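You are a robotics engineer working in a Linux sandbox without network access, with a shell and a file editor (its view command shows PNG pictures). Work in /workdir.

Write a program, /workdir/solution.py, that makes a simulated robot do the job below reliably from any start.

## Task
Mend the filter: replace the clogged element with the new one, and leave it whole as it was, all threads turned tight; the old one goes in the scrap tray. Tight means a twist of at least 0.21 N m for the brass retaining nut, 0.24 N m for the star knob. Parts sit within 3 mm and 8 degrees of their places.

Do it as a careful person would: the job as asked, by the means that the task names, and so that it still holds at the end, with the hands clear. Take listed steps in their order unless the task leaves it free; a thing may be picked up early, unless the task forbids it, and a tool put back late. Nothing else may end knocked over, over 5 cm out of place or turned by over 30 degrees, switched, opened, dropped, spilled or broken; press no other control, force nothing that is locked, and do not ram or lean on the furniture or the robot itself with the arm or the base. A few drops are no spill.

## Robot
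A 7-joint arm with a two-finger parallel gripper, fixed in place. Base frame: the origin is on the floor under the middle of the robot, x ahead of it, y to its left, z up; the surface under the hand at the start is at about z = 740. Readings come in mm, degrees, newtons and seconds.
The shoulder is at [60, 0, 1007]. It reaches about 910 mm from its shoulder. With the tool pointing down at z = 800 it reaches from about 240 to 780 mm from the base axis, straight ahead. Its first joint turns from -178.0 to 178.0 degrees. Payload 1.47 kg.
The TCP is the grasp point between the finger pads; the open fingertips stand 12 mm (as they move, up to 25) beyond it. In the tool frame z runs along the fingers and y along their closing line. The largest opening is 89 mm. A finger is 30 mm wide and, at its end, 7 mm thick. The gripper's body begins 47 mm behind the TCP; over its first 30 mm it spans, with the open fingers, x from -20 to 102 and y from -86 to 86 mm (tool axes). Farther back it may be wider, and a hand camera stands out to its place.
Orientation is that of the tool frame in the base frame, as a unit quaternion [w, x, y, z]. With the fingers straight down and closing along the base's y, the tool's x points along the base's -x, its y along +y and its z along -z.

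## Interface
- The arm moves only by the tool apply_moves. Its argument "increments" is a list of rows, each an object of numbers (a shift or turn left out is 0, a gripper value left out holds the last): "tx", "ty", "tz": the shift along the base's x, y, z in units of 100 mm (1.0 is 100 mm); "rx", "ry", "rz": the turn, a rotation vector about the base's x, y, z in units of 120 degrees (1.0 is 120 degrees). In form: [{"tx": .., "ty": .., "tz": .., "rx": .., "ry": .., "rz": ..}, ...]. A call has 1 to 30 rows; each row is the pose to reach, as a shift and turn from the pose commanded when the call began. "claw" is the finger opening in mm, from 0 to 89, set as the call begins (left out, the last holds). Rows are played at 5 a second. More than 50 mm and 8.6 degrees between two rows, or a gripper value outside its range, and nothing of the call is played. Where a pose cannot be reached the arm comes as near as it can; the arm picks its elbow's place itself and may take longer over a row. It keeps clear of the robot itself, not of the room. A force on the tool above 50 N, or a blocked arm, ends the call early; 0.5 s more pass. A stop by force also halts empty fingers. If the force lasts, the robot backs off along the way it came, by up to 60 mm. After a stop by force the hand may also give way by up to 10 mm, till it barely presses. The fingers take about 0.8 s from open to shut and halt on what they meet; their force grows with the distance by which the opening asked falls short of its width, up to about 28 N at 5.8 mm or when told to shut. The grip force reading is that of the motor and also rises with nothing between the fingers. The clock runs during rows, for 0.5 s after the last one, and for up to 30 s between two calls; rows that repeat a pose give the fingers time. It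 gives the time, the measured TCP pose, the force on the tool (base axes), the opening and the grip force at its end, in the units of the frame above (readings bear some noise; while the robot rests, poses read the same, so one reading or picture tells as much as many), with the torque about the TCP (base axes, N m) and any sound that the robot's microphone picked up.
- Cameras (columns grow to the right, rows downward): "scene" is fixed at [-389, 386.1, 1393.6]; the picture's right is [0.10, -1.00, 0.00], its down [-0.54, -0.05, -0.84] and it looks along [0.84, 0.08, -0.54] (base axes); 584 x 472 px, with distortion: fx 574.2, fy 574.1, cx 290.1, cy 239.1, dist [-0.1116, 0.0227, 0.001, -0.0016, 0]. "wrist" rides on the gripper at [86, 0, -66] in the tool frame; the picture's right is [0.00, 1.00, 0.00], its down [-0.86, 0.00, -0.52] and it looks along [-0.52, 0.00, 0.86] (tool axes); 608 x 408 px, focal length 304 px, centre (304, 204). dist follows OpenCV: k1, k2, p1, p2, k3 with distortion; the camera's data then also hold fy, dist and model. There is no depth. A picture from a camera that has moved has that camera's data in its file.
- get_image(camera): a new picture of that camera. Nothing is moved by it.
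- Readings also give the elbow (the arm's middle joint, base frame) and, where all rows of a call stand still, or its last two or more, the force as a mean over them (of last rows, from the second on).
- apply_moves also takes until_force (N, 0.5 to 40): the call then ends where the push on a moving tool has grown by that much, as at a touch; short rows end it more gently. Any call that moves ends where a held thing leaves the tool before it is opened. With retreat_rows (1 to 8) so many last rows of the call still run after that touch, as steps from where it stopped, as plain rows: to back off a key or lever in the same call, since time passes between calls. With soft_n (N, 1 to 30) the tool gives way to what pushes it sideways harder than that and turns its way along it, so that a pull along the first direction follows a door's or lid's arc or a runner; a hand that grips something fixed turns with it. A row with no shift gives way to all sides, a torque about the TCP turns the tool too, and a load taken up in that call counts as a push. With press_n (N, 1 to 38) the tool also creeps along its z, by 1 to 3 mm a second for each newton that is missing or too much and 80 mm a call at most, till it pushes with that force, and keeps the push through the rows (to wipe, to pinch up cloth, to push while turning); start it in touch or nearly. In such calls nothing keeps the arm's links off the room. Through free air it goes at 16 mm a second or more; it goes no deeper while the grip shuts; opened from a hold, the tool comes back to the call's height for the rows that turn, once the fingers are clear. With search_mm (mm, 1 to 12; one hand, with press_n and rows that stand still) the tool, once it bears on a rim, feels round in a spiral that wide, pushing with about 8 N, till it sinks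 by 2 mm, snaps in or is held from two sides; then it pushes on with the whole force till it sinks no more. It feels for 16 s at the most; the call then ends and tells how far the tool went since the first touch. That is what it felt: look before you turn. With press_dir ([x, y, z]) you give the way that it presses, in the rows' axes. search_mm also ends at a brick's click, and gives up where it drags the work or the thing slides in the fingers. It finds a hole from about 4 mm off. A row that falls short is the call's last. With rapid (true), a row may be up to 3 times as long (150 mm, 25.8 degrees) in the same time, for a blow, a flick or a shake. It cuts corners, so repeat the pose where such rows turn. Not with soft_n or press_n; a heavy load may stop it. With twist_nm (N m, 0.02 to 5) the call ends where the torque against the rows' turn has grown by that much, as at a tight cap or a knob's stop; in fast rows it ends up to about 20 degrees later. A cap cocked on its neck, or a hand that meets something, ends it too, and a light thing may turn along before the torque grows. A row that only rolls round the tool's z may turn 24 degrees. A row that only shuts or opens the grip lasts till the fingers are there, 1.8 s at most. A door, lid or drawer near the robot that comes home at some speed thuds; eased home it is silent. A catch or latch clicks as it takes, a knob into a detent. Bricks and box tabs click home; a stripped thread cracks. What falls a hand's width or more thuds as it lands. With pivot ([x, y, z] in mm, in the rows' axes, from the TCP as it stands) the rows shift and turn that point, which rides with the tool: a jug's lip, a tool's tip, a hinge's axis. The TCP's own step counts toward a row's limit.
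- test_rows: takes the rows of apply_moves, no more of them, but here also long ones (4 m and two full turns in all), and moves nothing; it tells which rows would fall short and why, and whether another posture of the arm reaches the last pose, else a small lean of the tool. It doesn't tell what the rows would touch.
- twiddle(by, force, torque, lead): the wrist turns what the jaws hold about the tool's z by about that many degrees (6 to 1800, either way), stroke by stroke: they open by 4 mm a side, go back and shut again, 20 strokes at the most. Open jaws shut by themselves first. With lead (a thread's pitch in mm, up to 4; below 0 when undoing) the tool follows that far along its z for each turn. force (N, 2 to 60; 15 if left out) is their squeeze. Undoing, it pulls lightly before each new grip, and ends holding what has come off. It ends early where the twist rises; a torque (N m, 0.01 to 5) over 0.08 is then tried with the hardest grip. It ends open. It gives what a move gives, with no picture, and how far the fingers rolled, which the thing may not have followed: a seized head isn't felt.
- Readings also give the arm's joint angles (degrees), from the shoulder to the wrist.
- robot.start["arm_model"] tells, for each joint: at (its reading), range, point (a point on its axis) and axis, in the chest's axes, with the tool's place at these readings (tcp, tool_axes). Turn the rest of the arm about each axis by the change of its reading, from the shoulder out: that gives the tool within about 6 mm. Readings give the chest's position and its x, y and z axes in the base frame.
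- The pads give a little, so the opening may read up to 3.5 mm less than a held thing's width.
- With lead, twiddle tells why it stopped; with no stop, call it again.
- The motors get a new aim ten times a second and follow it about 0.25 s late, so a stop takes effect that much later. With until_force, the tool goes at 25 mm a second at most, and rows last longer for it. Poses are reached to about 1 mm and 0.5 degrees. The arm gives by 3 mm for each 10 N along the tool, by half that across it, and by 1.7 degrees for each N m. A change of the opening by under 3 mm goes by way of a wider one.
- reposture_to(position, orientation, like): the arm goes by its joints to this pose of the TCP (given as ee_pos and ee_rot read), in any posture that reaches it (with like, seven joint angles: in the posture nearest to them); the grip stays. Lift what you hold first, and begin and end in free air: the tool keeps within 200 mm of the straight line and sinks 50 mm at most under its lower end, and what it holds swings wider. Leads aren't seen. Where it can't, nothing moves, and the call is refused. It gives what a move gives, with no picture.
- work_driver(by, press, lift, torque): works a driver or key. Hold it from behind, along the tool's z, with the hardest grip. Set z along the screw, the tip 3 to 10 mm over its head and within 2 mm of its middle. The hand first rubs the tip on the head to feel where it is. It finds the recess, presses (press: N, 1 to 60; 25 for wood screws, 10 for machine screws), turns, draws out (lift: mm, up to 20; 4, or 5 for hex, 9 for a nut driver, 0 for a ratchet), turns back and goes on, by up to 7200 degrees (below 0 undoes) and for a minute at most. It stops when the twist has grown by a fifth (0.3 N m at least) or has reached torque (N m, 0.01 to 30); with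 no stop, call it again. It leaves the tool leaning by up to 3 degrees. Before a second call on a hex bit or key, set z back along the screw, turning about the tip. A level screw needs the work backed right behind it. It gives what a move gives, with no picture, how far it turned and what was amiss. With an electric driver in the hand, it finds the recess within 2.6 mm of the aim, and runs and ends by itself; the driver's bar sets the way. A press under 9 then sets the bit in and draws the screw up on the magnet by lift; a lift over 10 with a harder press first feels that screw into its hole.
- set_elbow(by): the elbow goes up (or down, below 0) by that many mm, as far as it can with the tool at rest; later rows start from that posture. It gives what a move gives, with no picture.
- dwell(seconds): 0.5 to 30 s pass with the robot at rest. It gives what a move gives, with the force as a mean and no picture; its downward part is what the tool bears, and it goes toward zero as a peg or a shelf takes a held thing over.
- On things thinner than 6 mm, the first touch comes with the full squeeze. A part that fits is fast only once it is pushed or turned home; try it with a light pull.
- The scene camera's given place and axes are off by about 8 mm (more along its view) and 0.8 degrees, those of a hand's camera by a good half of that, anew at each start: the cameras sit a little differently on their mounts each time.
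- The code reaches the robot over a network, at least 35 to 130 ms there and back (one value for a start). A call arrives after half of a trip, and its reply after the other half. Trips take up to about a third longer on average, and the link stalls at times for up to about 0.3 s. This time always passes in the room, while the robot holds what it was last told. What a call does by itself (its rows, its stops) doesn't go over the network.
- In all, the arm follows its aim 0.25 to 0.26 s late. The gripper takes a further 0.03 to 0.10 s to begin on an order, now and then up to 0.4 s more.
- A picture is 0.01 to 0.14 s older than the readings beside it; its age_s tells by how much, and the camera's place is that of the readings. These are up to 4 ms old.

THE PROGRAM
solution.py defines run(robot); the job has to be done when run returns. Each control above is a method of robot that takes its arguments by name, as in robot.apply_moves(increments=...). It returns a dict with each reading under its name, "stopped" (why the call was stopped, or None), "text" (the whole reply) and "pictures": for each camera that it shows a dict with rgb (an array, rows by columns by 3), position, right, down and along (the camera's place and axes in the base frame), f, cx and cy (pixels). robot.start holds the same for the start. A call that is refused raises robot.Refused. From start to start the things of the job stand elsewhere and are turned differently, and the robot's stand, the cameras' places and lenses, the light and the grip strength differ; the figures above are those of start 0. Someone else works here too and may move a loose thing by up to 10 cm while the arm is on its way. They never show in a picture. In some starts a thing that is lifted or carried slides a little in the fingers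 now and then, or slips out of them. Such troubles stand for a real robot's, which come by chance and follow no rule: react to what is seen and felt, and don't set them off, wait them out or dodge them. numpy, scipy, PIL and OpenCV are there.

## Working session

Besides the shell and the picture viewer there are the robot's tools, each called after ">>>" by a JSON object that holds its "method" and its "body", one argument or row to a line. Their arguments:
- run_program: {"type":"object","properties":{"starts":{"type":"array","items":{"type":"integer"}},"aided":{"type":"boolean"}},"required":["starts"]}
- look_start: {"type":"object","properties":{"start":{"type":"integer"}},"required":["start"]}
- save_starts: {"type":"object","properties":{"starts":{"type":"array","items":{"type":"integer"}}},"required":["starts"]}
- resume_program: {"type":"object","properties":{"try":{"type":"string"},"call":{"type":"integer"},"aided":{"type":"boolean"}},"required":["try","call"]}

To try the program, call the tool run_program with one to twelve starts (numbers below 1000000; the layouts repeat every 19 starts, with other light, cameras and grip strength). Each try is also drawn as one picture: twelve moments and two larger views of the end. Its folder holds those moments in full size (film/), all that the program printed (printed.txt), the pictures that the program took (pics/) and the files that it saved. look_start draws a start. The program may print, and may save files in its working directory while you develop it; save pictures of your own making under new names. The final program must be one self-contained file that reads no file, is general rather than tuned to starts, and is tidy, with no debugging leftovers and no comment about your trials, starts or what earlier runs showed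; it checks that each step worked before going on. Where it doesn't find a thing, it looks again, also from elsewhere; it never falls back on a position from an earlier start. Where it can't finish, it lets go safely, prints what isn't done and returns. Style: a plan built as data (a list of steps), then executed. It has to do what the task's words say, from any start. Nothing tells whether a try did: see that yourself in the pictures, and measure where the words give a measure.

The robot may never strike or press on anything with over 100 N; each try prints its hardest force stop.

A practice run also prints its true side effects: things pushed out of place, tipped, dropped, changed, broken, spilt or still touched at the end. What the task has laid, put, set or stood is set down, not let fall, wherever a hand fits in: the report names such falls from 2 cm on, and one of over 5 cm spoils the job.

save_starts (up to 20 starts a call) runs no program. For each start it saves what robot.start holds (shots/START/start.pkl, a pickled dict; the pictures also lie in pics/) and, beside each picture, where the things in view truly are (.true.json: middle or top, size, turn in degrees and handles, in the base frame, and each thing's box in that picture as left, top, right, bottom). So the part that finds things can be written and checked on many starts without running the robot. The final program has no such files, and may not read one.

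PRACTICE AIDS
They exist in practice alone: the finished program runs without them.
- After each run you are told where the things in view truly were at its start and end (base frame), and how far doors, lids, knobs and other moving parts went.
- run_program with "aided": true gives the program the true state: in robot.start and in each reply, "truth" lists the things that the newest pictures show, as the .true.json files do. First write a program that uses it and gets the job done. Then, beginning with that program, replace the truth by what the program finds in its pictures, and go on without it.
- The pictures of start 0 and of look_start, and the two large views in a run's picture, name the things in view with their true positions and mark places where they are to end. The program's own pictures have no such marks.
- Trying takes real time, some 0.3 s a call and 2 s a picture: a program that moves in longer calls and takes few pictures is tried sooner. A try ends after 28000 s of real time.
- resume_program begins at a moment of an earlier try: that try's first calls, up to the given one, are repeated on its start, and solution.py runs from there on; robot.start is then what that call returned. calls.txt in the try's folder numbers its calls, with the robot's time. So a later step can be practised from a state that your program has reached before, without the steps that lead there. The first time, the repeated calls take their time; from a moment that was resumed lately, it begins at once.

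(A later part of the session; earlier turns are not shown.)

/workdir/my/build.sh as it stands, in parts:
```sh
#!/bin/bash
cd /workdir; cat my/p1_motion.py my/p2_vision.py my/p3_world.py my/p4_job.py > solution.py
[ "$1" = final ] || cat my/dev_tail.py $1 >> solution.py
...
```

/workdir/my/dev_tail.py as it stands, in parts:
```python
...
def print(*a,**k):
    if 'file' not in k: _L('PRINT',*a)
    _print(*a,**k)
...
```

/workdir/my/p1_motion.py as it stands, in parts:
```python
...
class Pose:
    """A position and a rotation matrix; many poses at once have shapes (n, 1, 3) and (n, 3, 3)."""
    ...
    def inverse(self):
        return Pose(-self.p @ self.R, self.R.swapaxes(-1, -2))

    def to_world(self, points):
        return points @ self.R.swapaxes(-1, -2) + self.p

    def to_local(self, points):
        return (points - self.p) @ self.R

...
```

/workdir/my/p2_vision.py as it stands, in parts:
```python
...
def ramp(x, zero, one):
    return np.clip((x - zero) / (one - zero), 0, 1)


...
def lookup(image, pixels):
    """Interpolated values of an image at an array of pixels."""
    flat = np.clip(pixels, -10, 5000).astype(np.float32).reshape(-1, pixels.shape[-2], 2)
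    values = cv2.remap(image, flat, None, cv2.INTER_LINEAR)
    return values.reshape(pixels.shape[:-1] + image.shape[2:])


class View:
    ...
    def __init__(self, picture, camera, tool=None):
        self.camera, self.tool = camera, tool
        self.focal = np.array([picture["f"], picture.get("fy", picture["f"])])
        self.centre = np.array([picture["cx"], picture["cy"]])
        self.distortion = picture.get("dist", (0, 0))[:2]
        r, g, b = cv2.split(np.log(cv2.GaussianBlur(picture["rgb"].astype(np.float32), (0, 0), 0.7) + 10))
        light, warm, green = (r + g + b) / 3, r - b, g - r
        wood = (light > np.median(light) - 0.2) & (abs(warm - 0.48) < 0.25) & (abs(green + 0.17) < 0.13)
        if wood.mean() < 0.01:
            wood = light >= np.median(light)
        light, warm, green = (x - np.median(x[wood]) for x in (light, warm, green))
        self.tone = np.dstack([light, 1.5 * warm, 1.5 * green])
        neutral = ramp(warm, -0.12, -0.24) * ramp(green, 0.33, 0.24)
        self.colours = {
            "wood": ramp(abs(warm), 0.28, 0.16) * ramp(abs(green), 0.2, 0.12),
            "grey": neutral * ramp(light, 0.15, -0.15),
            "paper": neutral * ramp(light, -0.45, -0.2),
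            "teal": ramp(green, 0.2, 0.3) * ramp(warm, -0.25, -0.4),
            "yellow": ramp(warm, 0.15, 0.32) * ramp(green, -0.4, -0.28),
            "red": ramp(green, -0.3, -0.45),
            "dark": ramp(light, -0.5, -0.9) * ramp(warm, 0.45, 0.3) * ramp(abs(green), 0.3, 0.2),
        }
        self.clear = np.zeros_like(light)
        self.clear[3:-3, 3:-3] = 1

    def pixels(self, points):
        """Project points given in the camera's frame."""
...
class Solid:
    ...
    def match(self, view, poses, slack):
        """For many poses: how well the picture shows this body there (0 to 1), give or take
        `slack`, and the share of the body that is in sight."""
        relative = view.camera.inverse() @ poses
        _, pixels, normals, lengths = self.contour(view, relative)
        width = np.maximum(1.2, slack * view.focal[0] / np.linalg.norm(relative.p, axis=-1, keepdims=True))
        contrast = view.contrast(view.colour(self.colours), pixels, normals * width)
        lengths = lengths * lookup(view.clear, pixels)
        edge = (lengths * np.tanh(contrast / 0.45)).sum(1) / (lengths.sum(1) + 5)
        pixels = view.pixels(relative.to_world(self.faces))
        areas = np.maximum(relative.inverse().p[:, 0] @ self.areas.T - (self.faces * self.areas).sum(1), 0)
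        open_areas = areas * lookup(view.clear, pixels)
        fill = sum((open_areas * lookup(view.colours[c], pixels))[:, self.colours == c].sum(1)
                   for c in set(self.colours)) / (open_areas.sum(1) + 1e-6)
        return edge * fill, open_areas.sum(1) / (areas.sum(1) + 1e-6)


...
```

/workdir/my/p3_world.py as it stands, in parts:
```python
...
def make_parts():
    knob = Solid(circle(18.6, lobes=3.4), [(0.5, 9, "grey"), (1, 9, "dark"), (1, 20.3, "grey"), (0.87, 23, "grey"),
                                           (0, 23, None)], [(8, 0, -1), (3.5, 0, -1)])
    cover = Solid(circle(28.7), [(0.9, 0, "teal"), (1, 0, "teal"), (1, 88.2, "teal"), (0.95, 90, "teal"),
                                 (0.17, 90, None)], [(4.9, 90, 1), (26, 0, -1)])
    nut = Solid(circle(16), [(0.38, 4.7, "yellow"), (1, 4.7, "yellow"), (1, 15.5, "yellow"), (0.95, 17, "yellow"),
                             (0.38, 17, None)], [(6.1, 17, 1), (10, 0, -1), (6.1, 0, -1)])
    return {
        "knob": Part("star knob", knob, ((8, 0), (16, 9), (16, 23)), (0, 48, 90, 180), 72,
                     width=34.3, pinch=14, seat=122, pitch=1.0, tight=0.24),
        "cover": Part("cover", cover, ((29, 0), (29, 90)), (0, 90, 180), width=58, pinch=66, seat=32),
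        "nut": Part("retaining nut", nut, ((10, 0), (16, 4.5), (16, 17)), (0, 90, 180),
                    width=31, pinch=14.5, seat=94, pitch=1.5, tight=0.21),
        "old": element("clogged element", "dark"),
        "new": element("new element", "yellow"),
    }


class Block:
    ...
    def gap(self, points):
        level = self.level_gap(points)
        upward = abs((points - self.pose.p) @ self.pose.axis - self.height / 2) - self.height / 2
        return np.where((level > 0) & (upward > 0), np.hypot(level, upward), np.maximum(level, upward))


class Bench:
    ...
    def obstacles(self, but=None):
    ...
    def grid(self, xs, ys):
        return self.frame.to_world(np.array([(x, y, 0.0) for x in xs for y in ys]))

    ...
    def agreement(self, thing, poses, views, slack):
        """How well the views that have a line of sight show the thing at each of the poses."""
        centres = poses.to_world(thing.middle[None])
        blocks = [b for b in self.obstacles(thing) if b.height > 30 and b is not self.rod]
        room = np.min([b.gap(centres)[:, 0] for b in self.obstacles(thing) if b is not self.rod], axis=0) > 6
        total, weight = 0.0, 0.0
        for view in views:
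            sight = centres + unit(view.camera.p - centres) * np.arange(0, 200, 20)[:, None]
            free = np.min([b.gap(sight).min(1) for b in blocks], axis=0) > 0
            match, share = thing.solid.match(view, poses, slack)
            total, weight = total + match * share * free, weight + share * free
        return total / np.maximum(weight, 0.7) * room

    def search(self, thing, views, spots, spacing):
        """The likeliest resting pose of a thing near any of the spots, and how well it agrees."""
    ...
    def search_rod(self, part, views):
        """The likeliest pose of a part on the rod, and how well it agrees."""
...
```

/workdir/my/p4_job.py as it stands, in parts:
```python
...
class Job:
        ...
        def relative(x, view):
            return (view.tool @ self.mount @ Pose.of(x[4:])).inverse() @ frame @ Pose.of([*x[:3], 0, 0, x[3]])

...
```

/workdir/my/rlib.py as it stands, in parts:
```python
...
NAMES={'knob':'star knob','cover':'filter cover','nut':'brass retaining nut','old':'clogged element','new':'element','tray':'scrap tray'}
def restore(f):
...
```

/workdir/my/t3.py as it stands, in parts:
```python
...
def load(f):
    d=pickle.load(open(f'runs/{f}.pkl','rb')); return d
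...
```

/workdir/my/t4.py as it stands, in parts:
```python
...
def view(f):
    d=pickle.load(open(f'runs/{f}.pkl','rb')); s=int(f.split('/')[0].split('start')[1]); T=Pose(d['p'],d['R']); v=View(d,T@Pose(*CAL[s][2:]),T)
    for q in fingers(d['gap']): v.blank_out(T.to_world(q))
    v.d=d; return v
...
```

```bash
cd /workdir; for s in 2 4 7; do echo == $s; cut -c1-190 runs/013_start$s/log.txt | grep -v "CALL\|stroke" | head -42; done
```

```text
== 2
 ==== STEP find the filter
[2 t1] housing (array([317.6, 389. , 758. ]), -44.6) 0.5
[5 t6] housing (array([310.5, 381.2, 758. ]), -45.0) 0.52
[15 t24] calibrated [311.17 381.81 758.13] -44.53 [ 89.51  -2.66 -67.75] [311.0, 382.0, 835.0]
[15 t24] ==== STEP find the new element and the tray
[17 t29] v7 recognise tray True [0.7] err [ 6.2 -0.7  0.1] tilt 0.0/0 [200.5  97.   -0. ]
[17 t29] v7 recognise new True [0.64, 'rod0.11'] err [-0.2 -1.3  0.1] tilt 90.0/90 [-203.9  203.1    1.9]
[17 t29] ==== STEP unscrew the star knob
[18 t32] grasp knob [311.2 381.8 908.1] wrist 11 lean 0 J [65.2, -3.4, -8.5, 107.6, -5.2, 56.3, 13.6]
[20 t36] v8 recognise knob True ['rod0.88'] err [ 0.2 -0.2  0.1] tilt 0.0/0 [  0.    0.  121.5]
[20 t36] grasp knob [311.2 381.8 907.6] wrist -6 lean 0 J [64.1, -2.0, -7.4, 119.1, -0.3, 63.0, 11.4]
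[23 t41] v9 recognise knob True ['rod0.69'] err [ 0.2 -0.2  1. ] tilt 0.0/0 [  0.    0.  122.3]
[90 t151] rest [-150.   64.   11.] 0 0
[92 t156] v10 inspect knob 0.82 was (array([-0. ,  0. , 28.1]), -0.1) now [-0.1  0.3 24.7] -1.0 err [-0.6 -0.5  0.7] tilt 0.5/0 gap 33.9
[97 t163] v11 recognise knob True [0.68] err [0.2 0.2 0.6] tilt 0.0/0 [-150.3   64.5    0. ]
[97 t163] ==== STEP lift the cover off
[98 t165] grasp cover [311.2 381.8 870.1] wrist -1 lean 0 J [49.1, 27.5, 24.3, 104.5, -14.1, 50.3, 9.8]
[100 t170] v12 recognise cover True ['rod0.58'] err [ 0.2 -0.2 -0.4] tilt 0.0/0 [ 0.   0.  31.5]
[100 t170] grasp cover [311.2 381.8 869.6] wrist -1 lean 0 J [35.4, -0.1, 21.3, 123.7, 0.0, 56.5, -0.5]
[103 t175] v13 recognise cover False ['rod0.30', 0.33, 'rod0.30'] err [ 0.2 -0.2 -0.4] tilt 0.0/0 [ 0.   0.  31.5]
[105 t179] v14 recognise cover True ['rod0.59'] err [ 0.2 -0.2 -0.4] tilt 0.0/0 [ 0.   0.  31.5]
[105 t179] grasp cover [311.2 381.8 869.6] wrist -1 lean 0 J [35.1, -0.2, 21.6, 123.5, 0.1, 56.7, -0.6]
[107 t182] v15 recognise cover True ['rod0.59'] err [ 0.2 -0.2 -0.4] tilt 0.0/0 [ 0.   0.  31.4]
[107 t182] grasp cover [311.2 381.8 869.6] wrist -1 lean 0 J [35.1, -0.2, 21.6, 123.5, 0.1, 56.7, -0.6]
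[110 t187] v16 recognise cover False ['rod0.32', 0.35, 'rod0.32'] err [ 0.2 -0.2 -0.4] tilt 0.0/0 [ 0.   0.  31.4]
[112 t190] v17 recognise cover True ['rod0.58'] err [ 0.2 -0.2 -0.2] tilt 0.0/0 [ 0.   0.  31.6]
[112 t190] grasp cover [311.2 381.8 869.8] wrist -1 lean 0 J [34.8, 0.0, 21.8, 123.4, -0.1, 56.5, -1.0]
[114 t193] v18 recognise cover True ['rod0.57'] err [ 0.2 -0.2 -0.4] tilt 0.0/0 [ 0.   0.  31.4]
[114 t193] grasp cover [311.2 381.8 869.6] wrist -1 lean 0 J [34.9, -0.1, 21.9, 123.5, 0.0, 56.5, -1.0]
[117 t198] v19 recognise cover False ['rod0.32', 0.34, 'rod0.32'] err [ 0.2 -0.2 -0.4] tilt 0.0/0 [ 0.   0.  31.4]
[119 t202] v20 recognise cover True ['rod0.57'] err [ 0.2 -0.2  0.1] tilt 0.0/0 [ 0.  0. 32.]
[119 t202] grasp cover [311.2 381.8 870.1] wrist -1 lean 0 J [34.6, 0.2, 22.1, 123.1, -0.1, 56.8, -0.5]
[121 t204] v21 recognise cover True ['rod0.57'] err [ 0.2 -0.2 -0.1] tilt 0.0/0 [ 0.   0.  31.8]
[121 t204] grasp cover [311.2 381.8 869.9] wrist -1 lean 0 J [34.6, 0.2, 22.1, 123.1, -0.1, 56.7, -0.5]
[124 t210] v22 recognise cover False ['rod0.32', 0.38, 'rod0.32'] err [ 0.2 -0.2 -0.1] tilt 0.0/0 [ 0.   0.  31.8]
[126 t214] v23 recognise cover True ['rod0.59'] err [ 0.2 -0.2 -0.1] tilt 0.0/0 [ 0.   0.  31.7]
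[126 t214] grasp cover [311.2 381.8 869.9] wrist -1 lean 0 J [34.3, -0.2, 22.3, 123.4, 0.1, 56.8, -0.6]
[128 t217] v24 recognise cover True ['rod0.59'] err [ 0.2 -0.2 -0.2] tilt 0.0/0 [ 0.   0.  31.7]
[128 t217] grasp cover [311.2 381.8 869.8] wrist -1 lean 0 J [34.3, -0.2, 22.3, 123.4, 0.1, 56.8, -1.1]
[131 t223] v25 recognise cover False ['rod0.27', 0.32, 'rod0.27'] err [ 0.2 -0.2 -0.2] tilt 0.0/0 [ 0.   0.  31.7]
[133 t226] v26 recognise cover True ['rod0.55'] err [ 0.2 -0.2  0.1] tilt 0.0/0 [ 0.  0. 32.]
[133 t226] grasp cover [311.2 381.8 870.1] wrist -1 lean 0 J [34.1, 0.3, 22.6, 123.1, -0.2, 56.6, -1.0]
== 4
 ==== STEP find the filter
[2 t1] housing (array([430.9, 113.7, 758. ]), -91.1) 0.25
[5 t7] housing (array([438.6,  97.7, 758. ]), -90.3) 0.55
[15 t26] calibrated [440.07 100.21 758.93] -89.75 [ 85.69  -0.39 -60.69] [440.0, 100.0, 835.0]
[15 t26] ==== STEP find the new element and the tray
[17 t30] v7 recognise tray True [0.66] err [ 2.5 -3.7  1. ] tilt 0.0/0 [199.3  96.6   0. ]
[17 t30] v7 recognise new True [0.53, 'rod0.08'] err [-0.4 -0.1  0.9] tilt 0.0/0 [-47.2  96.8  -0. ]
[17 t30] ==== STEP unscrew the star knob
[18 t34] grasp knob [440.1 100.2 908.9] wrist 15 lean 0 J [32.5, -16.9, -15.8, 119.1, -12.0, 58.4, 20.7]
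[20 t37] v8 recognise knob True ['rod0.87'] err [0.1 0.2 1.1] tilt 0.0/0 [  0.    0.  121.7]
[20 t37] grasp knob [440.1 100.2 908.6] wrist -3 lean 0 J [35.7, -15.5, -19.4, 132.0, -5.7, 63.0, 19.3]
[23 t42] v9 recognise knob True ['rod0.79'] err [0.1 0.2 2. ] tilt 0.0/0 [  0.    0.  122.6]
[90 t160] rest [-150.  -68.   11.] 0 0
[92 t166] v10 inspect knob 0.84 was (array([ 0.1, -0.1, 27.6]), -0.0) now [ 0.1  0.2 26.5] -0.5 err [ 0.7 -0.2  1.5] tilt 0.4/0 gap 34.0
[97 t172] v11 recognise knob True [0.63] err [-0.1 -0.3  1.4] tilt 0.0/0 [-149.8  -67.5    0. ]
[97 t172] ==== STEP lift the cover off
[98 t174] grasp cover [440.1 100.2 870.9] wrist 3 lean 0 J [39.0, -2.6, -0.6, 142.1, 0.2, 39.9, -0.3]
[100 t180] v12 recognise cover True ['rod0.61'] err [0.1 0.2 0.3] tilt 0.0/0 [ 0.   0.  31.3]
[100 t180] grasp cover [440.1 100.2 870.3] wrist 3 lean 0 J [25.2, -12.6, -10.1, 136.4, -2.6, 55.8, 4.5]
[103 t185] v13 recognise cover False ['rod0.30', 0.38, 'rod0.30'] err [0.1 0.2 0.3] tilt 0.0/0 [ 0.   0.  31.3]
[105 t188] v14 recognise cover True ['rod0.61'] err [0.1 0.2 0.6] tilt 0.0/0 [ 0.   0.  31.6]
[105 t188] grasp cover [440.1 100.2 870.6] wrist 3 lean 0 J [24.6, -12.4, -9.5, 136.2, -2.4, 55.8, 4.4]
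[107 t191] v15 recognise cover True ['rod0.59'] err [0.1 0.2 0.5] tilt 0.0/0 [ 0.   0.  31.6]
[107 t191] grasp cover [440.1 100.2 870.5] wrist 3 lean 0 J [24.6, -12.4, -9.5, 136.2, -2.4, 55.8, 4.4]
[110 t197] v16 recognise cover False ['rod0.34', 0.36, 'rod0.34'] err [0.1 0.2 0.5] tilt 0.0/0 [ 0.   0.  31.6]
[112 t200] v17 recognise cover True ['rod0.59'] err [0.1 0.2 0.7] tilt 0.0/0 [ 0.   0.  31.7]
[112 t200] grasp cover [440.1 100.2 870.7] wrist 3 lean 0 J [24.0, -12.1, -8.9, 135.9, -2.3, 56.0, 4.1]
[114 t204] v18 recognise cover True ['rod0.59'] err [0.1 0.2 0.8] tilt 0.0/0 [ 0.   0.  31.9]
[114 t204] grasp cover [440.1 100.2 870.8] wrist 3 lean 0 J [24.0, -12.1, -8.9, 136.0, -2.3, 56.0, 4.1]
[117 t209] v19 recognise cover False ['rod0.33', 0.34, 'rod0.33'] err [0.1 0.2 0.8] tilt 0.0/0 [ 0.   0.  31.9]
[119 t213] v20 recognise cover True ['rod0.61'] err [0.1 0.2 0.7] tilt 0.0/0 [ 0.   0.  31.8]
[119 t213] grasp cover [440.1 100.2 870.7] wrist 3 lean 0 J [26.7, -12.5, -11.5, 136.3, -3.0, 56.0, 4.8]
[121 t216] v21 recognise cover True ['rod0.61'] err [0.1 0.2 0.6] tilt 0.0/0 [ 0.   0.  31.7]
[121 t216] grasp cover [440.1 100.2 870.6] wrist 3 lean 0 J [26.7, -12.5, -11.5, 136.3, -3.0, 56.0, 4.8]
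[124 t222] v22 recognise cover False ['rod0.32', 0.34, 'rod0.32'] err [0.1 0.2 0.6] tilt 0.0/0 [ 0.   0.  31.7]
[126 t225] v23 recognise cover True ['rod0.60'] err [0.1 0.2 0.5] tilt 0.0/0 [ 0.   0.  31.6]
[126 t225] grasp cover [440.1 100.2 870.5] wrist 3 lean 0 J [26.1, -12.2, -10.8, 135.7, -2.7, 56.5, 5.1]
[128 t228] v24 recognise cover True ['rod0.60'] err [0.1 0.2 0.4] tilt 0.0/0 [ 0.   0.  31.5]
[128 t228] grasp cover [440.1 100.2 870.4] wrist 3 lean 0 J [26.1, -12.1, -10.8, 135.8, -2.7, 56.3, 5.1]
[131 t233] v25 recognise cover False ['rod0.31', 0.36, 'rod0.31'] err [0.1 0.2 0.4] tilt 0.0/0 [ 0.   0.  31.5]
[133 t237] v26 recognise cover True ['rod0.61'] err [0.1 0.2 0.3] tilt 0.0/0 [ 0.   0.  31.4]
[133 t237] grasp cover [440.1 100.2 870.3] wrist 3 lean 0 J [25.4, -12.5, -10.2, 136.2, -2.7, 56.3, 4.5]
== 7
 ==== STEP find the filter
[2 t1] housing (array([276.9, 547. , 758. ]), -45.0) 0.25
[5 t6] housing (array([281.6, 561.6, 758. ]), -44.8) 0.5
[15 t23] calibrated [275.71 558.49 757.95] -45.08 [ 80.11  -4.03 -62.38] [276.0, 559.0, 835.0]
[15 t23] ==== STEP find the new element and the tray
[17 t28] v7 recognise tray True [0.65] err [ 3.2 -0.9  0. ] tilt 0.0/0 [197.8  97.2   0.1]
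[17 t28] v7 recognise new True [0.7, 'rod0.09'] err [-0.1  0.6 -0.1] tilt 0.0/0 [-179.1  135.    -0.1]
[17 t28] ==== STEP unscrew the star knob
[18 t31] grasp knob [275.7 558.5 908. ] wrist -12 lean 0 J [76.2, 27.7, -12.2, 65.8, -1.7, 68.3, 21.9]
[20 t34] v8 recognise knob True ['rod0.83'] err [-0.3 -0.5  0.1] tilt 0.0/0 [  0.    0.  121.6]
[20 t34] grasp knob [275.7 558.5 907.6] wrist 8 lean 0 J [71.2, 25.2, -3.0, 83.3, 1.3, 71.5, -12.7]
[23 t40] v9 recognise knob True ['rod0.77'] err [-0.3 -0.5  0.8] tilt 0.0/0 [  0.    0.  122.4]
[90 t150] rest [150. -68.  12.] 0 0
[92 t156] v10 inspect knob 0.8 was (array([-0.4, -0.1, 26.6]), 0.1) now [ 0.5  0.1 27.5] 0.4 err [0.8 0.5 1. ] tilt 0.6/0 gap 34.3
[97 t162] v11 recognise knob True [0.68] err [ 0.4 -0.   0.5] tilt 0.0/0 [150.1 -68.3   0.1]
[97 t162] ==== STEP lift the cover off
[98 t164] grasp cover [275.7 558.5 870. ] wrist 0 lean 0 J [52.4, 13.2, 3.8, 121.9, -1.2, 45.5, 1.0]
[100 t169] v12 recognise cover True ['rod0.59'] err [-0.3  0.5 -0.1] tilt 0.0/0 [ 0.   0.  31.9]
[100 t169] grasp cover [275.7 558.5 869.9] wrist 0 lean 0 J [59.8, 26.8, 11.4, 87.9, -5.3, 65.6, 3.4]
[103 t174] v13 recognise cover False ['rod0.29', 0.26, 'rod0.29'] err [-0.3  0.5 -0.1] tilt 0.0/0 [ 0.   0.  31.9]
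[105 t177] v14 recognise cover True ['rod0.59'] err [-0.3  0.5 -0.1] tilt 0.0/0 [ 0.   0.  31.9]
[105 t177] grasp cover [275.7 558.5 869.9] wrist 0 lean 0 J [61.1, 26.7, 9.8, 87.9, -5.1, 65.7, 3.1]
[107 t180] v15 recognise cover True ['rod0.59'] err [-0.3  0.5 -0.2] tilt 0.0/0 [ 0.   0.  31.9]
[107 t180] grasp cover [275.7 558.5 869.8] wrist 0 lean 0 J [61.3, 26.9, 9.8, 87.6, -5.1, 65.7, 3.2]
[110 t185] v16 recognise cover False ['rod0.30', 0.24, 'rod0.30'] err [-0.3  0.5 -0.2] tilt 0.0/0 [ 0.   0.  31.9]
[112 t189] v17 recognise cover True ['rod0.59'] err [-0.3  0.5 -0.3] tilt 0.0/0 [ 0.   0.  31.7]
[112 t189] grasp cover [275.7 558.5 869.7] wrist 0 lean 0 J [60.5, 26.9, 10.5, 87.5, -4.9, 66.0, 3.1]
[114 t192] v18 recognise cover True ['rod0.57'] err [-0.3  0.5 -0.2] tilt 0.0/0 [ 0.   0.  31.8]
[114 t192] grasp cover [275.7 558.5 869.8] wrist 0 lean 0 J [60.5, 27.0, 10.5, 87.4, -4.9, 66.0, 3.1]
[117 t197] v19 recognise cover False ['rod0.25', 0.26, 'rod0.25'] err [-0.3  0.5 -0.2] tilt 0.0/0 [ 0.   0.  31.8]
[119 t201] v20 recognise cover True ['rod0.58'] err [-0.3  0.5 -0.4] tilt 0.0/0 [ 0.   0.  31.7]
[119 t201] grasp cover [275.7 558.5 869.6] wrist 0 lean 0 J [60.0, 27.0, 11.1, 87.5, -5.2, 65.9, 3.2]
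[121 t204] v21 recognise cover True ['rod0.57'] err [-0.3  0.5 -0.3] tilt 0.0/0 [ 0.   0.  31.8]
[121 t204] grasp cover [275.7 558.5 869.7] wrist 0 lean 0 J [60.3, 26.9, 11.0, 87.6, -5.7, 66.0, 3.6]
[124 t209] v22 recognise cover False ['rod0.32', 0.26, 'rod0.32'] err [-0.3  0.5 -0.3] tilt 0.0/0 [ 0.   0.  31.8]
[126 t212] v23 recognise cover True ['rod0.60'] err [-0.3  0.5 -0.1] tilt 0.0/0 [ 0.   0.  31.9]
[126 t212] grasp cover [275.7 558.5 869.9] wrist 0 lean 0 J [59.8, 26.9, 11.6, 87.5, -6.0, 66.0, 3.8]
[128 t215] v24 recognise cover True ['rod0.60'] err [-0.3  0.5 -0.2] tilt 0.0/0 [ 0.   0.  31.8]
[128 t215] grasp cover [275.7 558.5 869.8] wrist 0 lean 0 J [59.8, 27.0, 11.6, 87.5, -6.0, 66.0, 3.8]
[131 t220] v25 recognise cover False ['rod0.28', 0.24, 'rod0.28'] err [-0.3  0.5 -0.2] tilt 0.0/0 [ 0.   0.  31.8]
[133 t223] v26 recognise cover True ['rod0.60'] err [-0.3  0.5 -0.3] tilt 0.0/0 [ 0.   0.  31.8]
[133 t223] grasp cover [275.7 558.5 869.7] wrist 0 lean 0 J [60.9, 27.4, 10.0, 86.4, -4.8, 66.9, 2.9]
```

```bash
cd /workdir; cat > my/sv.py <<'E'
import sys,pickle,glob,cv2,numpy as np
fs=[f for a in sys.argv[3:] for f in sorted(glob.glob('runs/'+a+'.pkl'))]; cols=int(sys.argv[1]); sc=float(sys.argv[2]); L=[]
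for f in fs:
    d=pickle.load(open(f,'rb')); im=cv2.resize(d['rgb'][:,:,::-1].copy(),None,fx=sc,fy=sc,interpolation=cv2.INTER_AREA if sc<1 else cv2.INTER_CUBIC)
    cv2.putText(im,f[5:-4].replace('start','')+' '+d['who'],(4,14),0,.45,(0,0,255),1,cv2.LINE_AA); L.append(im)
while len(L)%cols: L.append(0*L[0])
cv2.imwrite('my/v.png',np.vstack([np.hstack(L[i:i+cols]) for i in range(0,len(L),cols)]))
E
python3 my/sv.py 3 0.9 013_start0/v013 013_start2/v013 013_start0/v014 013_start0/v023 013_start0/v044 013_start0/v068 013_start0/v018 013_start0/v024 013_start0/v010; python3 - <<'E'
import pickle
T=pickle.load(open('/workdir/runs/013_start0/trace.pkl','rb'))
for t in T:
    if 535<t[0]<562 or 330<t[0]<350: print(t[0],t[1],t[2],t[4],t[5],t[6],t[7],t[9] and t[9][:30])
E
```

```text
331.3 {} [238.7, 453.0, 902.6] [0.4, 0.3, 0.6] [-0.05, 0.01, 0.03] 58.0 0.1 None
334.1 {'until_force': 5} [239.6, 452.3, 858.2] [-0.3, 0.1, 0.4] [0.01, -0.08, -0.01] 58.0 0.0 None
336.0 {'claw': 0.0} [239.6, 452.3, 858.5] [0.9, -0.5, 0.3] [-0.01, 0.0, -0.01] 39.9 27.9 None
341.3 {'until_force': 12} [240.3, 452.6, 974.8] [-0.2, -0.2, -0.7] [0.02, 0.0, -0.03] 39.9 28.0 None
345.2 {} [449.4, 384.8, 917.2] [0.2, 0.2, -1.1] [0.0, -0.01, 0.0] 39.9 27.3 None
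347.5 {} [444.6, 380.0, 844.6] [0.4, -0.5, -0.9] [0.01, 0.01, 0.01] 39.9 27.4 None
349.2 {'until_force': 3} [444.3, 378.3, 832.2] [0.5, -0.7, -1.4] [-0.01, 0.0, 0.01] 39.9 27.3 None
538.2 {} [445.5, 379.9, 884.1] [-0.6, -0.2, 0.1] [-0.02, -0.02, -0.02] 58.1 0.0 None
541.7 {} [446.2, 381.2, 869.6] [-0.3, -0.8, 0.0] [0.03, 0.01, 0.02] 58.1 0.0 None
544.4 {'until_force': 5} [443.8, 380.6, 823.6] [-0.6, 0.0, 0.3] [0.0, 0.01, -0.01] 58.1 0.1 None
547.9 {'claw': 0.0} [443.9, 380.5, 823.8] [-0.5, -0.2, 0.5] [-0.02, 0.0, 0.0] 38.9 27.8 None
549.4 {'until_force': 12} [444.1, 380.0, 849.3] [-0.8, -0.2, -1.2] [0.01, -0.04, -0.03] 38.1 27.5 None
551.2 {} [444.1, 379.5, 916.7] [0.2, 0.2, 0.1] [-0.02, 0.0, 0.01] 38.1 28.0 None
553.5 {} [443.7, 381.1, 843.4] [-1.3, 0.9, -0.4] [-0.02, 0.02, 0.02] 38.1 27.6 None
554.9 {'until_force': 3} [443.3, 378.8, 846.3] [-0.1, -0.3, 0.2] [0.0, 0.01, 0.04] 38.1 27.4 None
556.5 {'until_force': 3} [444.5, 378.5, 838.9] [-0.8, 1.4, 0.8] [-0.02, -0.01, 0.05] 38.1 27.2 stopped in row 5: the force on
557.5 {'claw': 53.5} [444.5, 378.6, 838.9] [1.2, -0.9, 0.6] [0.01, 0.02, -0.03] 53.0 0.2 None
559.4 {} [441.8, 377.8, 899.0] [-0.3, 0.9, -0.6] [0.03, 0.0, 0.01] 53.0 0.1 None
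```

View /workdir/my/v.png

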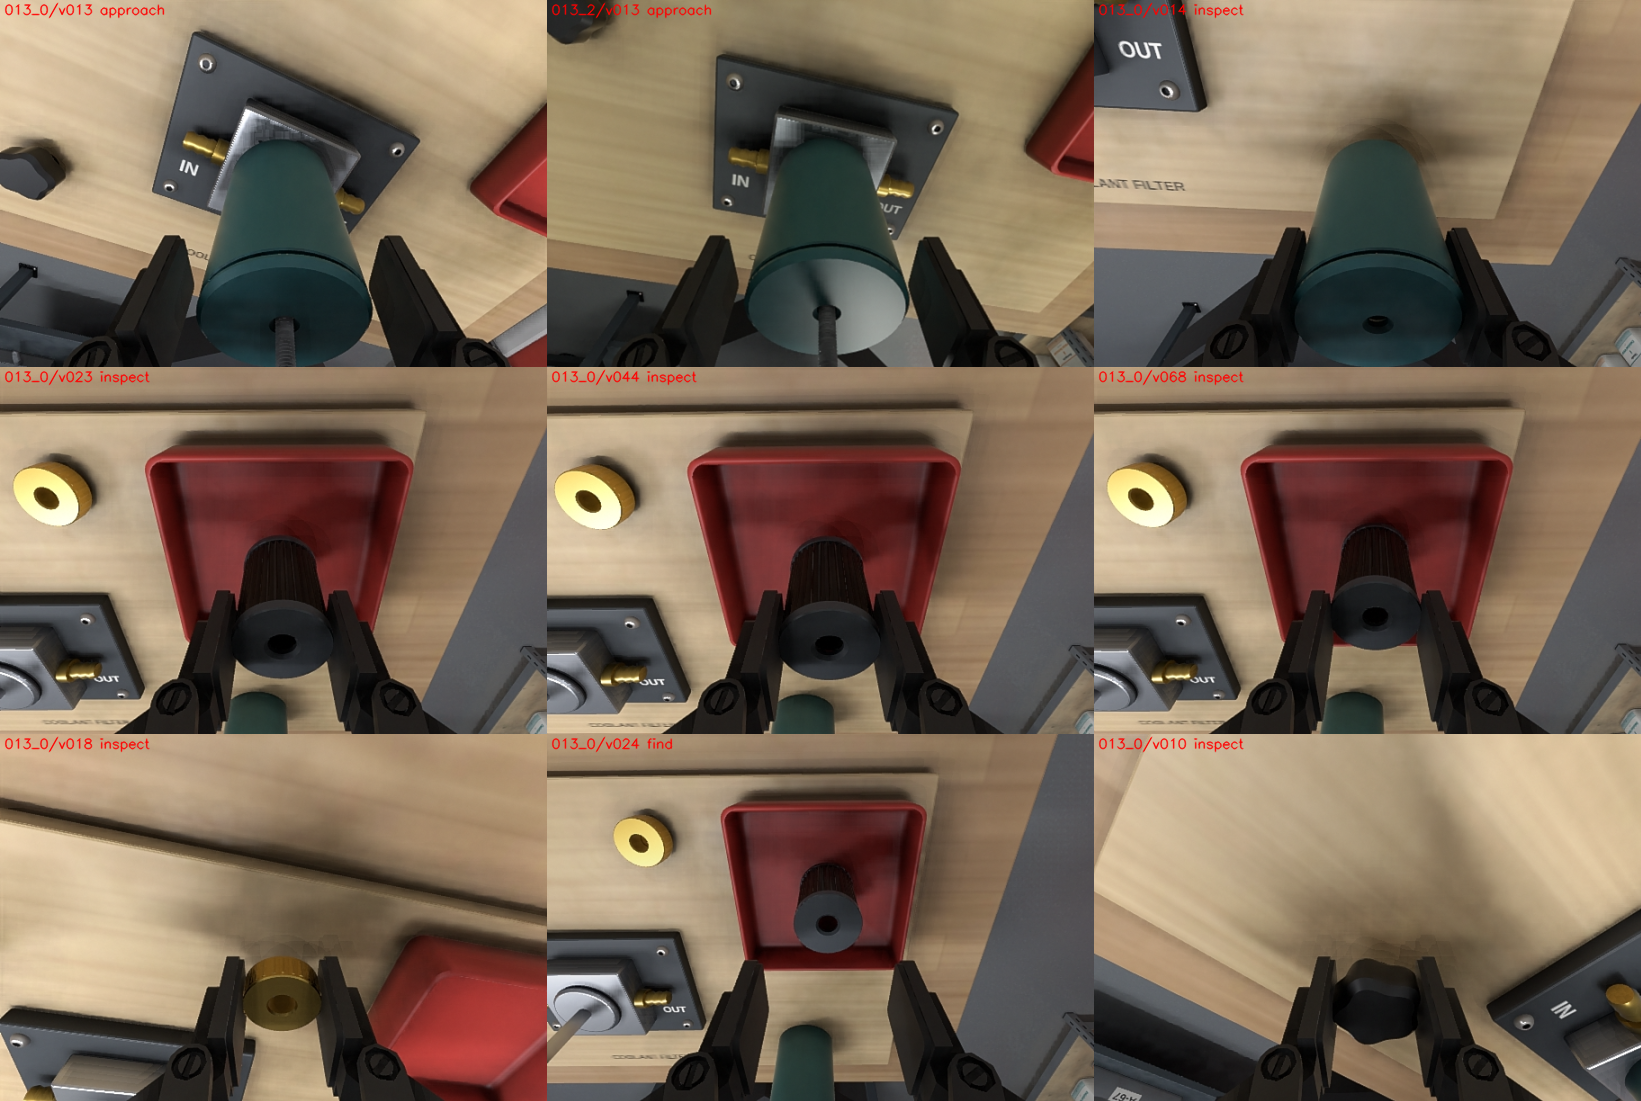

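```bash
cd /workdir; cat > my/t6.py <<'E'
exec(open('my/rlib.py').read())
def truthpose(j,k,d):
    t=d['truth'][NAMES[k]]; th=j.things[k]; c=np.array(t['centre'],float)
    return Pose(c-th.middle,np.eye(3))
for f,k in [('013_start0/v013','cover'),('013_start2/v013','cover'),('013_start7/v013','cover'),('013_start4/v013','cover'),('013_start0/v015','cover'),('013_start0/v024','old'),('013_start0/v033','old'),('013_start0/v021','old')]:
    j,v,d=restore('runs/'+f+'.pkl'); p=j.things[k]; P=truthpose(j,k,d); s=p.solid
    rel=v.camera.inverse()@P; px=v.pixels(rel.to_world(s.faces)); ar=np.maximum(rel.inverse().p@s.areas.T-(s.faces*s.areas).sum(1),0)*lookup(v.clear,px[None])[0]
    tone=lookup(v.tone,px[None])[0]/[1,1.5,1.5]
    top=s.areas[:,2]>0.5*np.linalg.norm(s.areas,axis=1)
    for nm,m in(('top',top),('side',~top)):
        m=m&(ar>0); print(f,k,nm,'area',round(ar[m].sum()/ar.sum(),2),np.percentile(tone[m],[10,50,90],axis=0).T.round(2).tolist())
    B=Pose(P.p[None,None],P.R[None])
    print('   match',[round(float(s.match(v,B,sl)[0][0]),2) for sl in(.3,.7,1,1.5,2)])
j,v,d=restore('runs/013_start0/v024.pkl'); m=v.colours['red']>.8; print(np.percentile(v.tone[m]/[1,1.5,1.5],[1,10,50,90],axis=0).T)
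print(d['truth']['filter cover'])
E
python3 my/t6.py
```

```text
013_start0/v013 cover top area 0.36 [[-1.51, -1.39, -0.96], [-0.89, -0.77, -0.66], [0.42, 0.52, 0.63]]
013_start0/v013 cover side area 0.64 [[-1.13, -0.94, -0.66], [-0.71, -0.59, -0.34], [0.22, 0.42, 0.52]]
   match [0.49, 0.51, 0.61, 0.68, 0.72]
013_start2/v013 cover top area 0.37 [[-1.24, -0.75, 0.11], [-0.87, -0.57, -0.39], [0.14, 0.3, 0.62]]
013_start2/v013 cover side area 0.63 [[-1.1, -0.93, -0.66], [-0.71, -0.62, -0.3], [0.18, 0.43, 0.52]]
   match [0.21, 0.22, 0.27, 0.33, 0.36]
013_start7/v013 cover top area 0.38 [[-1.3, -0.91, -0.64], [-0.83, -0.5, -0.43], [0.2, 0.26, 0.59]]
013_start7/v013 cover side area 0.62 [[-1.07, -0.92, -0.67], [-0.66, -0.55, -0.25], [0.16, 0.38, 0.49]]
   match [0.19, 0.21, 0.28, 0.33, 0.38]
013_start4/v013 cover top area 0.36 [[-1.23, -0.91, -0.07], [-0.91, -0.62, -0.41], [0.16, 0.34, 0.65]]
013_start4/v013 cover side area 0.64 [[-1.16, -0.94, -0.69], [-0.77, -0.63, -0.31], [0.2, 0.43, 0.56]]
   match [0.23, 0.24, 0.28, 0.32, 0.35]
013_start0/v015 cover top area 0.55 [[-1.16, -0.91, -0.71], [-1.0, -0.94, -0.6], [0.39, 0.68, 0.74]]
013_start0/v015 cover side area 0.45 [[-1.0, -0.77, -0.51], [-0.43, -0.32, -0.17], [0.13, 0.24, 0.33]]
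   match [0.42, 0.42, 0.44, 0.46, 0.48]
013_start0/v024 old top area 0.56 [[-0.91, -0.79, -0.52], [-0.48, -0.47, -0.46], [0.18, 0.18, 0.19]]
013_start0/v024 old side area 0.44 [[-1.93, -1.61, -0.82], [-0.31, 0.13, 0.3], [-0.46, -0.31, 0.05]]
   match [0.46, 0.46, 0.5, 0.54, 0.53]
013_start0/v033 old top area 0.37 [[-1.22, -0.93, -0.67], [-0.49, -0.47, -0.44], [0.19, 0.2, 0.21]]
013_start0/v033 old side area 0.63 [[-2.03, -1.81, -1.01], [-0.3, 0.17, 0.33], [-0.48, -0.31, 0.07]]
   match [0.32, 0.34, 0.38, 0.47, 0.48]
013_start0/v021 old top area 0.38 [[-1.61, -1.5, -1.09], [-0.48, -0.45, -0.43], [0.17, 0.19, 0.22]]
013_start0/v021 old side area 0.62 [[-1.91, -1.73, -1.07], [-0.36, -0.03, 0.1], [-0.1, -0.03, 0.13]]
   match [0.56, 0.6, 0.69, 0.75, 0.85]
[[-2.06 -1.67 -0.92 -0.51]
 [ 0.19  0.24  0.45  0.92]
 [-1.16 -1.06 -0.64 -0.46]]
{'name': 'filter cover', 'centre': [301.0, 266.0, 803.0], 'size': [58.0, 58.0, 90.0], 'yaw': -66.0, 'tilt': 0, 'foot_top_z': [758.0, 848.0]}
```

```bash
cd /workdir; python3 - <<'E'
import re
def sub(f,a,b,n=1):
    s=open(f).read(); assert s.count(a)>=1,(f,a); open(f,'w').write(s.replace(a,b) if n==0 else s.replace(a,b,n))
sub('my/p2_vision.py','''        neutral = ramp(warm, -0.12, -0.24) * ramp(green, 0.33, 0.24)
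''','''        cool = ramp(warm, -0.12, -0.24)
        neutral = cool * ramp(green, 0.33, 0.24)
''')
sub('my/p2_vision.py','''            "teal": ramp(green, 0.2, 0.3) * ramp(warm, -0.25, -0.4),
''','''            "cool": cool,
            "teal": ramp(green + 0.38 * warm, 0.035, 0.09) * ramp(green, 0.08, 0.16),
''')
sub('my/p2_vision.py','''ramp(warm, 0.45, 0.3) * ramp(abs(green), 0.3, 0.2),''','''ramp(warm, 0.5, 0.35) * ramp(abs(green + 0.12), 0.45, 0.34),''')
sub('my/p2_vision.py','''        width = np.maximum(1.2, slack * view.focal[0] / np.linalg.norm(relative.p, axis=-1, keepdims=True))
''','''        width = np.maximum(1.2, (1 + slack) * view.focal[0] / np.linalg.norm(relative.p, axis=-1, keepdims=True))
''')
sub('my/p2_vision.py','''        fill = sum((open_areas * lookup(view.colours[c], pixels))[:, self.colours == c].sum(1)
                   for c in set(self.colours)) / (open_areas.sum(1) + 1e-6)
        return edge * fill, open_areas.sum(1) / (areas.sum(1) + 1e-6)
''','''        fill = 1.0
        for colour in set(self.colours):
            band = open_areas * (self.colours == colour)
            right = (band * lookup(view.colours[colour], pixels)).sum(1) / (band.sum(1) + 1e-6)
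            fill *= (0.05 + 0.95 * right) ** (band.sum(1) / (open_areas.sum(1) + 1e-6))
        return edge * fill, open_areas.sum(1) / (areas.sum(1) + 1e-6)
''')
sub('my/p3_world.py','''(1, 88.2, "teal"), (0.95, 90, "teal"),
''','''(1, 88.2, "teal"), (0.95, 90, "cool"),
''')
sub('my/p3_world.py','''        blocks = [b for b in self.obstacles(thing) if b.height > 30 and b is not self.rod]
        room = np.min([b.gap(centres)[:, 0] for b in self.obstacles(thing) if b is not self.rod], axis=0) > 6
''','''        blocks = [b for b in (self.fixed + self.leaflet if thing is self.tray else self.obstacles(thing))
                  if b is not self.rod]
        room = np.min([b.gap(centres)[:, 0] for b in blocks], axis=0) > 6
''')
sub('my/p3_world.py','''for b in blocks], axis=0) > 0
''','''for b in blocks if b.height > 30], axis=0) > 0
''')
E
python3 my/t6.py | grep match
cat > my/reg.py <<'E'
# global search for each thing in saved views: true score / error, and best score when the thing is absent
exec(open('my/rlib.py').read())
fs=[f for a in sys.argv[2:] for f in sorted(glob.glob('runs/'+a+'.pkl'))]; keys=sys.argv[1].split(',')
for f in fs:
    try: j,v,d=restore(f)
    except Exception: continue
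    out=[]
    for k in keys:
        th=j.things[k]
        if j.held is th: continue
        b=j.bench; t=d['truth'].get(NAMES[k]); t0=time.time()
        spacing=int(np.clip(th.radius/2.5,7,16)); spots=b.grid(range(-330,350,spacing),range(-160,340,spacing))
        finds=[b.search(th,[v],spots,spacing)]+([b.search_rod(th,[v])] if k!='tray' else [])
        p,s=max(finds,key=lambda x:x[1])
        if p is None: out.append(f'{k}: none'); continue
        e=np.linalg.norm(p.to_world(th.middle)-t['centre']) if t else 999
        out.append(f"{k}: {'OK ' if e<8 else 'FALSE'} {s:.2f}"+(f" e{e:.1f}" if e<8 else f" at {b.frame.to_local(p.to_world(th.middle)).round()}" if s>.35 else ''))
    print(f[5:-4],d['who'],' | '.join(out),flush=True)
E
time python3 my/reg.py knob,cover,nut,old,new,tray '013_start0/v00[7-9]' '013_start0/v01*' '013_start0/v02[0-9]' '013_start[247]/v00[7]' '013_start[247]/v01[123]'
```

```text
   match [0.85, 0.88, 0.89, 0.89, 0.9]
   match [0.65, 0.74, 0.77, 0.79, 0.8]
   match [0.63, 0.73, 0.77, 0.8, 0.83]
   match [0.61, 0.66, 0.69, 0.75, 0.82]
   match [0.82, 0.87, 0.89, 0.92, 0.93]
   match [0.9, 0.92, 0.92, 0.92, 0.92]
   match [0.82, 0.9, 0.92, 0.92, 0.92]
   match [0.73, 0.79, 0.85, 0.91, 0.93]
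013_start0/v007 overviews knob: OK  0.69 e1.5 | cover: OK  0.80 e2.0 | nut: FALSE 0.18 | old: FALSE 0.71 at [-90. 109.  28.] | new: OK  0.79 e1.2 | tray: OK  0.93 e3.1
013_start0/v008 find knob: OK  0.93 e1.0 | cover: OK  0.73 e0.7 | nut: FALSE 0.06 | old: FALSE 0.47 at [-51.  38.  38.] | new: FALSE 0.40 at [-51.  37.  38.] | tray: OK  0.94 e2.3
013_start0/v009 approach knob: OK  0.85 e0.3 | cover: OK  0.59 e3.6 | nut: FALSE 0.09 | old: FALSE 0.58 at [  2. -22. 142.] | new: FALSE 0.45 at [  1.  -9. 166.] | tray: OK  0.38 e3.5
013_start0/v010 inspect cover: FALSE 0.30 | nut: FALSE 0.05 | old: FALSE 0.46 at [-59. -25.  38.] | new: FALSE 0.36 at [-49. -20.  30.] | tray: none
013_start0/v011 find knob: OK  0.82 e1.2 | cover: FALSE 0.33 | nut: FALSE 0.18 | old: FALSE 0.53 at [-75. -23.  30.] | new: FALSE 0.26 | tray: none
013_start0/v012 find knob: OK  0.76 e0.4 | cover: OK  0.90 e1.4 | nut: FALSE 0.09 | old: FALSE 0.41 at [-47.  40.  38.] | new: FALSE 0.31 | tray: OK  0.73 e3.4
013_start0/v013 approach knob: OK  0.82 e0.5 | cover: OK  0.86 e0.6 | nut: FALSE 0.10 | old: FALSE 0.48 at [18. 43. 38.] | new: FALSE 0.26 | tray: FALSE 0.09
013_start0/v014 inspect knob: FALSE 0.46 at [ 68. -36.  22.] | nut: none | old: FALSE 0.27 | new: FALSE 0.15 | tray: none
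013_start0/v015 find knob: FALSE 0.54 at [ 45. -16.  24.] | cover: OK  0.92 e0.9 | nut: none | old: FALSE 0.25 | new: FALSE 0.14 | tray: none
013_start0/v016 find knob: OK  0.76 e0.1 | cover: FALSE 0.25 | nut: OK  0.78 e0.5 | old: FALSE 0.42 at [-8. 41. 38.] | new: FALSE 0.29 | tray: OK  0.83 e3.5
013_start0/v017 approach knob: OK  0.81 e0.4 | cover: FALSE 0.23 | nut: OK  0.82 e0.4 | old: FALSE 0.60 at [-4. 20. 52.] | new: FALSE 0.39 at [ 50. -55.  30.] | tray: OK  0.28 e4.6
013_start0/v018 inspect knob: FALSE 0.50 at [-59.  66.  14.] | cover: FALSE 0.16 | old: FALSE 0.25 | new: FALSE 0.29 | tray: OK  0.64 e3.3
013_start0/v019 find knob: FALSE 0.53 at [ 4. 65. 14.] | cover: FALSE 0.15 | nut: OK  0.91 e0.6 | old: FALSE 0.25 | new: FALSE 0.14 | tray: OK  0.90 e2.3
013_start0/v020 find knob: OK  0.77 e0.8 | cover: FALSE 0.26 | nut: OK  0.89 e0.8 | old: OK  0.84 e6.9 | new: FALSE 0.24 | tray: OK  0.58 e2.6
013_start0/v021 approach knob: OK  0.80 e0.7 | cover: FALSE 0.34 | nut: OK  0.60 e0.8 | old: FALSE 0.85 at [ 3. -5. 60.] | new: FALSE 0.28 | tray: none
013_start0/v022 scrap knob: FALSE 0.63 at [196. -56.  14.] | cover: FALSE 0.50 at [ 159. -170.   11.] | nut: FALSE 0.37 at [ 82. 138.  16.] | new: FALSE 0.18 | tray: OK  0.67 e2.1
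013_start0/v023 inspect knob: FALSE 0.65 at [190.  21.  14.] | cover: FALSE 0.31 | nut: FALSE 0.35 at [ 82. 138.  16.] | new: FALSE 0.26 | tray: OK  0.55 e2.1
013_start0/v024 find knob: FALSE 0.68 at [ 3. 43. 24.] | cover: OK  0.86 e1.7 | nut: FALSE 0.56 at [ 80. 139.  16.] | old: OK  0.93 e1.0 | new: FALSE 0.19 | tray: OK  0.76 e0.6
013_start0/v025 find knob: FALSE 0.68 at [ 3. 43. 24.] | cover: OK  0.86 e1.5 | nut: FALSE 0.50 at [ 82. 138.  16.] | old: OK  0.92 e1.1 | new: FALSE 0.19 | tray: OK  0.76 e0.6
013_start0/v026 overviews knob: OK  0.69 e0.2 | cover: OK  0.71 e1.4 | nut: FALSE 0.18 | old: OK  0.84 e2.0 | new: OK  0.79 e1.1 | tray: OK  0.75 e2.4
013_start0/v027 overviews knob: OK  0.78 e0.5 | cover: FALSE 0.21 | nut: FALSE 0.35 at [-308.  248.   -2.] | old: FALSE 0.34 | new: OK  0.79 e1.5 | tray: none
013_start0/v028 overviews knob: FALSE 0.48 at [64. 21. 24.] | cover: OK  0.87 e1.8 | nut: OK  0.84 e0.3 | old: OK  0.97 e1.1 | new: OK  0.74 e0.8 | tray: OK  0.48 e2.7
013_start0/v029 overviews knob: OK  0.79 e0.7 | cover: FALSE 0.27 | nut: FALSE 0.28 | old: FALSE 0.48 at [-56. -24.  38.] | new: OK  0.70 e1.2 | tray: none
013_start2/v007 overviews knob: OK  0.75 e2.7 | cover: OK  0.70 e0.7 | nut: FALSE 0.52 at [-201.  220.   -2.] | old: FALSE 0.34 | new: OK  0.65 e0.9 | tray: OK  0.90 e4.3
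013_start4/v007 overviews knob: OK  0.66 e2.2 | cover: OK  0.74 e1.5 | nut: FALSE 0.18 | old: FALSE 0.71 at [-47.  97.  28.] | new: OK  0.48 e1.0 | tray: OK  0.89 e2.8
013_start7/v007 overviews knob: OK  0.70 e2.1 | cover: OK  0.77 e0.8 | nut: FALSE 0.44 at [-167.  139.   16.] | old: FALSE 0.43 at [ 81. 292.   2.] | new: OK  0.72 e1.5 | tray: OK  0.87 e1.1
013_start2/v011 find knob: OK  0.80 e1.3 | cover: FALSE 0.20 | nut: FALSE 0.24 | old: FALSE 0.53 at [-46.  52.  30.] | new: FALSE 0.20 | tray: none
013_start2/v012 find knob: FALSE 0.56 at [11. 46. 24.] | cover: OK  0.85 e0.3 | nut: FALSE 0.08 | old: FALSE 0.38 at [-44.  40.  38.] | new: FALSE 0.27 | tray: OK  0.51 e3.3
013_start2/v013 approach knob: FALSE 0.63 at [ 8. 49. 26.] | cover: OK  0.77 e0.8 | nut: FALSE 0.10 | old: FALSE 0.39 at [25. 45. 38.] | new: FALSE 0.26 | tray: none
013_start4/v011 find knob: OK  0.82 e2.0 | cover: FALSE 0.28 | nut: FALSE 0.17 | old: FALSE 0.38 at [-66. -13.  30.] | new: FALSE 0.29 | tray: none
013_start4/v012 find knob: OK  0.80 e1.4 | cover: OK  0.84 e0.3 | nut: FALSE 0.07 | old: FALSE 0.40 at [-42.  41.  38.] | new: FALSE 0.28 | tray: OK  0.43 e3.9
013_start4/v013 approach knob: OK  0.85 e1.7 | cover: OK  0.83 e1.8 | nut: FALSE 0.09 | old: FALSE 0.38 at [24. 45. 38.] | new: FALSE 0.22 | tray: none
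013_start7/v011 find knob: OK  0.82 e1.4 | cover: FALSE 0.09 | nut: none | old: FALSE 0.35 | new: FALSE 0.13 | tray: none
013_start7/v012 find knob: FALSE 0.63 at [139. -66.  14.] | cover: OK  0.89 e0.6 | nut: FALSE 0.09 | old: FALSE 0.43 at [-46.  38.  38.] | new: FALSE 0.37 at [-48. -10.  38.] | tray: OK  0.59 e3.0
013_start7/v013 approach knob: FALSE 0.62 at [ 2. 49. 26.] | cover: OK  0.78 e1.2 | nut: FALSE 0.10 | old: FALSE 0.48 at [19. 42. 38.] | new: FALSE 0.28 | tray: FALSE 0.12
real	4m23.604s
user	4m16.015s
sys	0m4.227s
```

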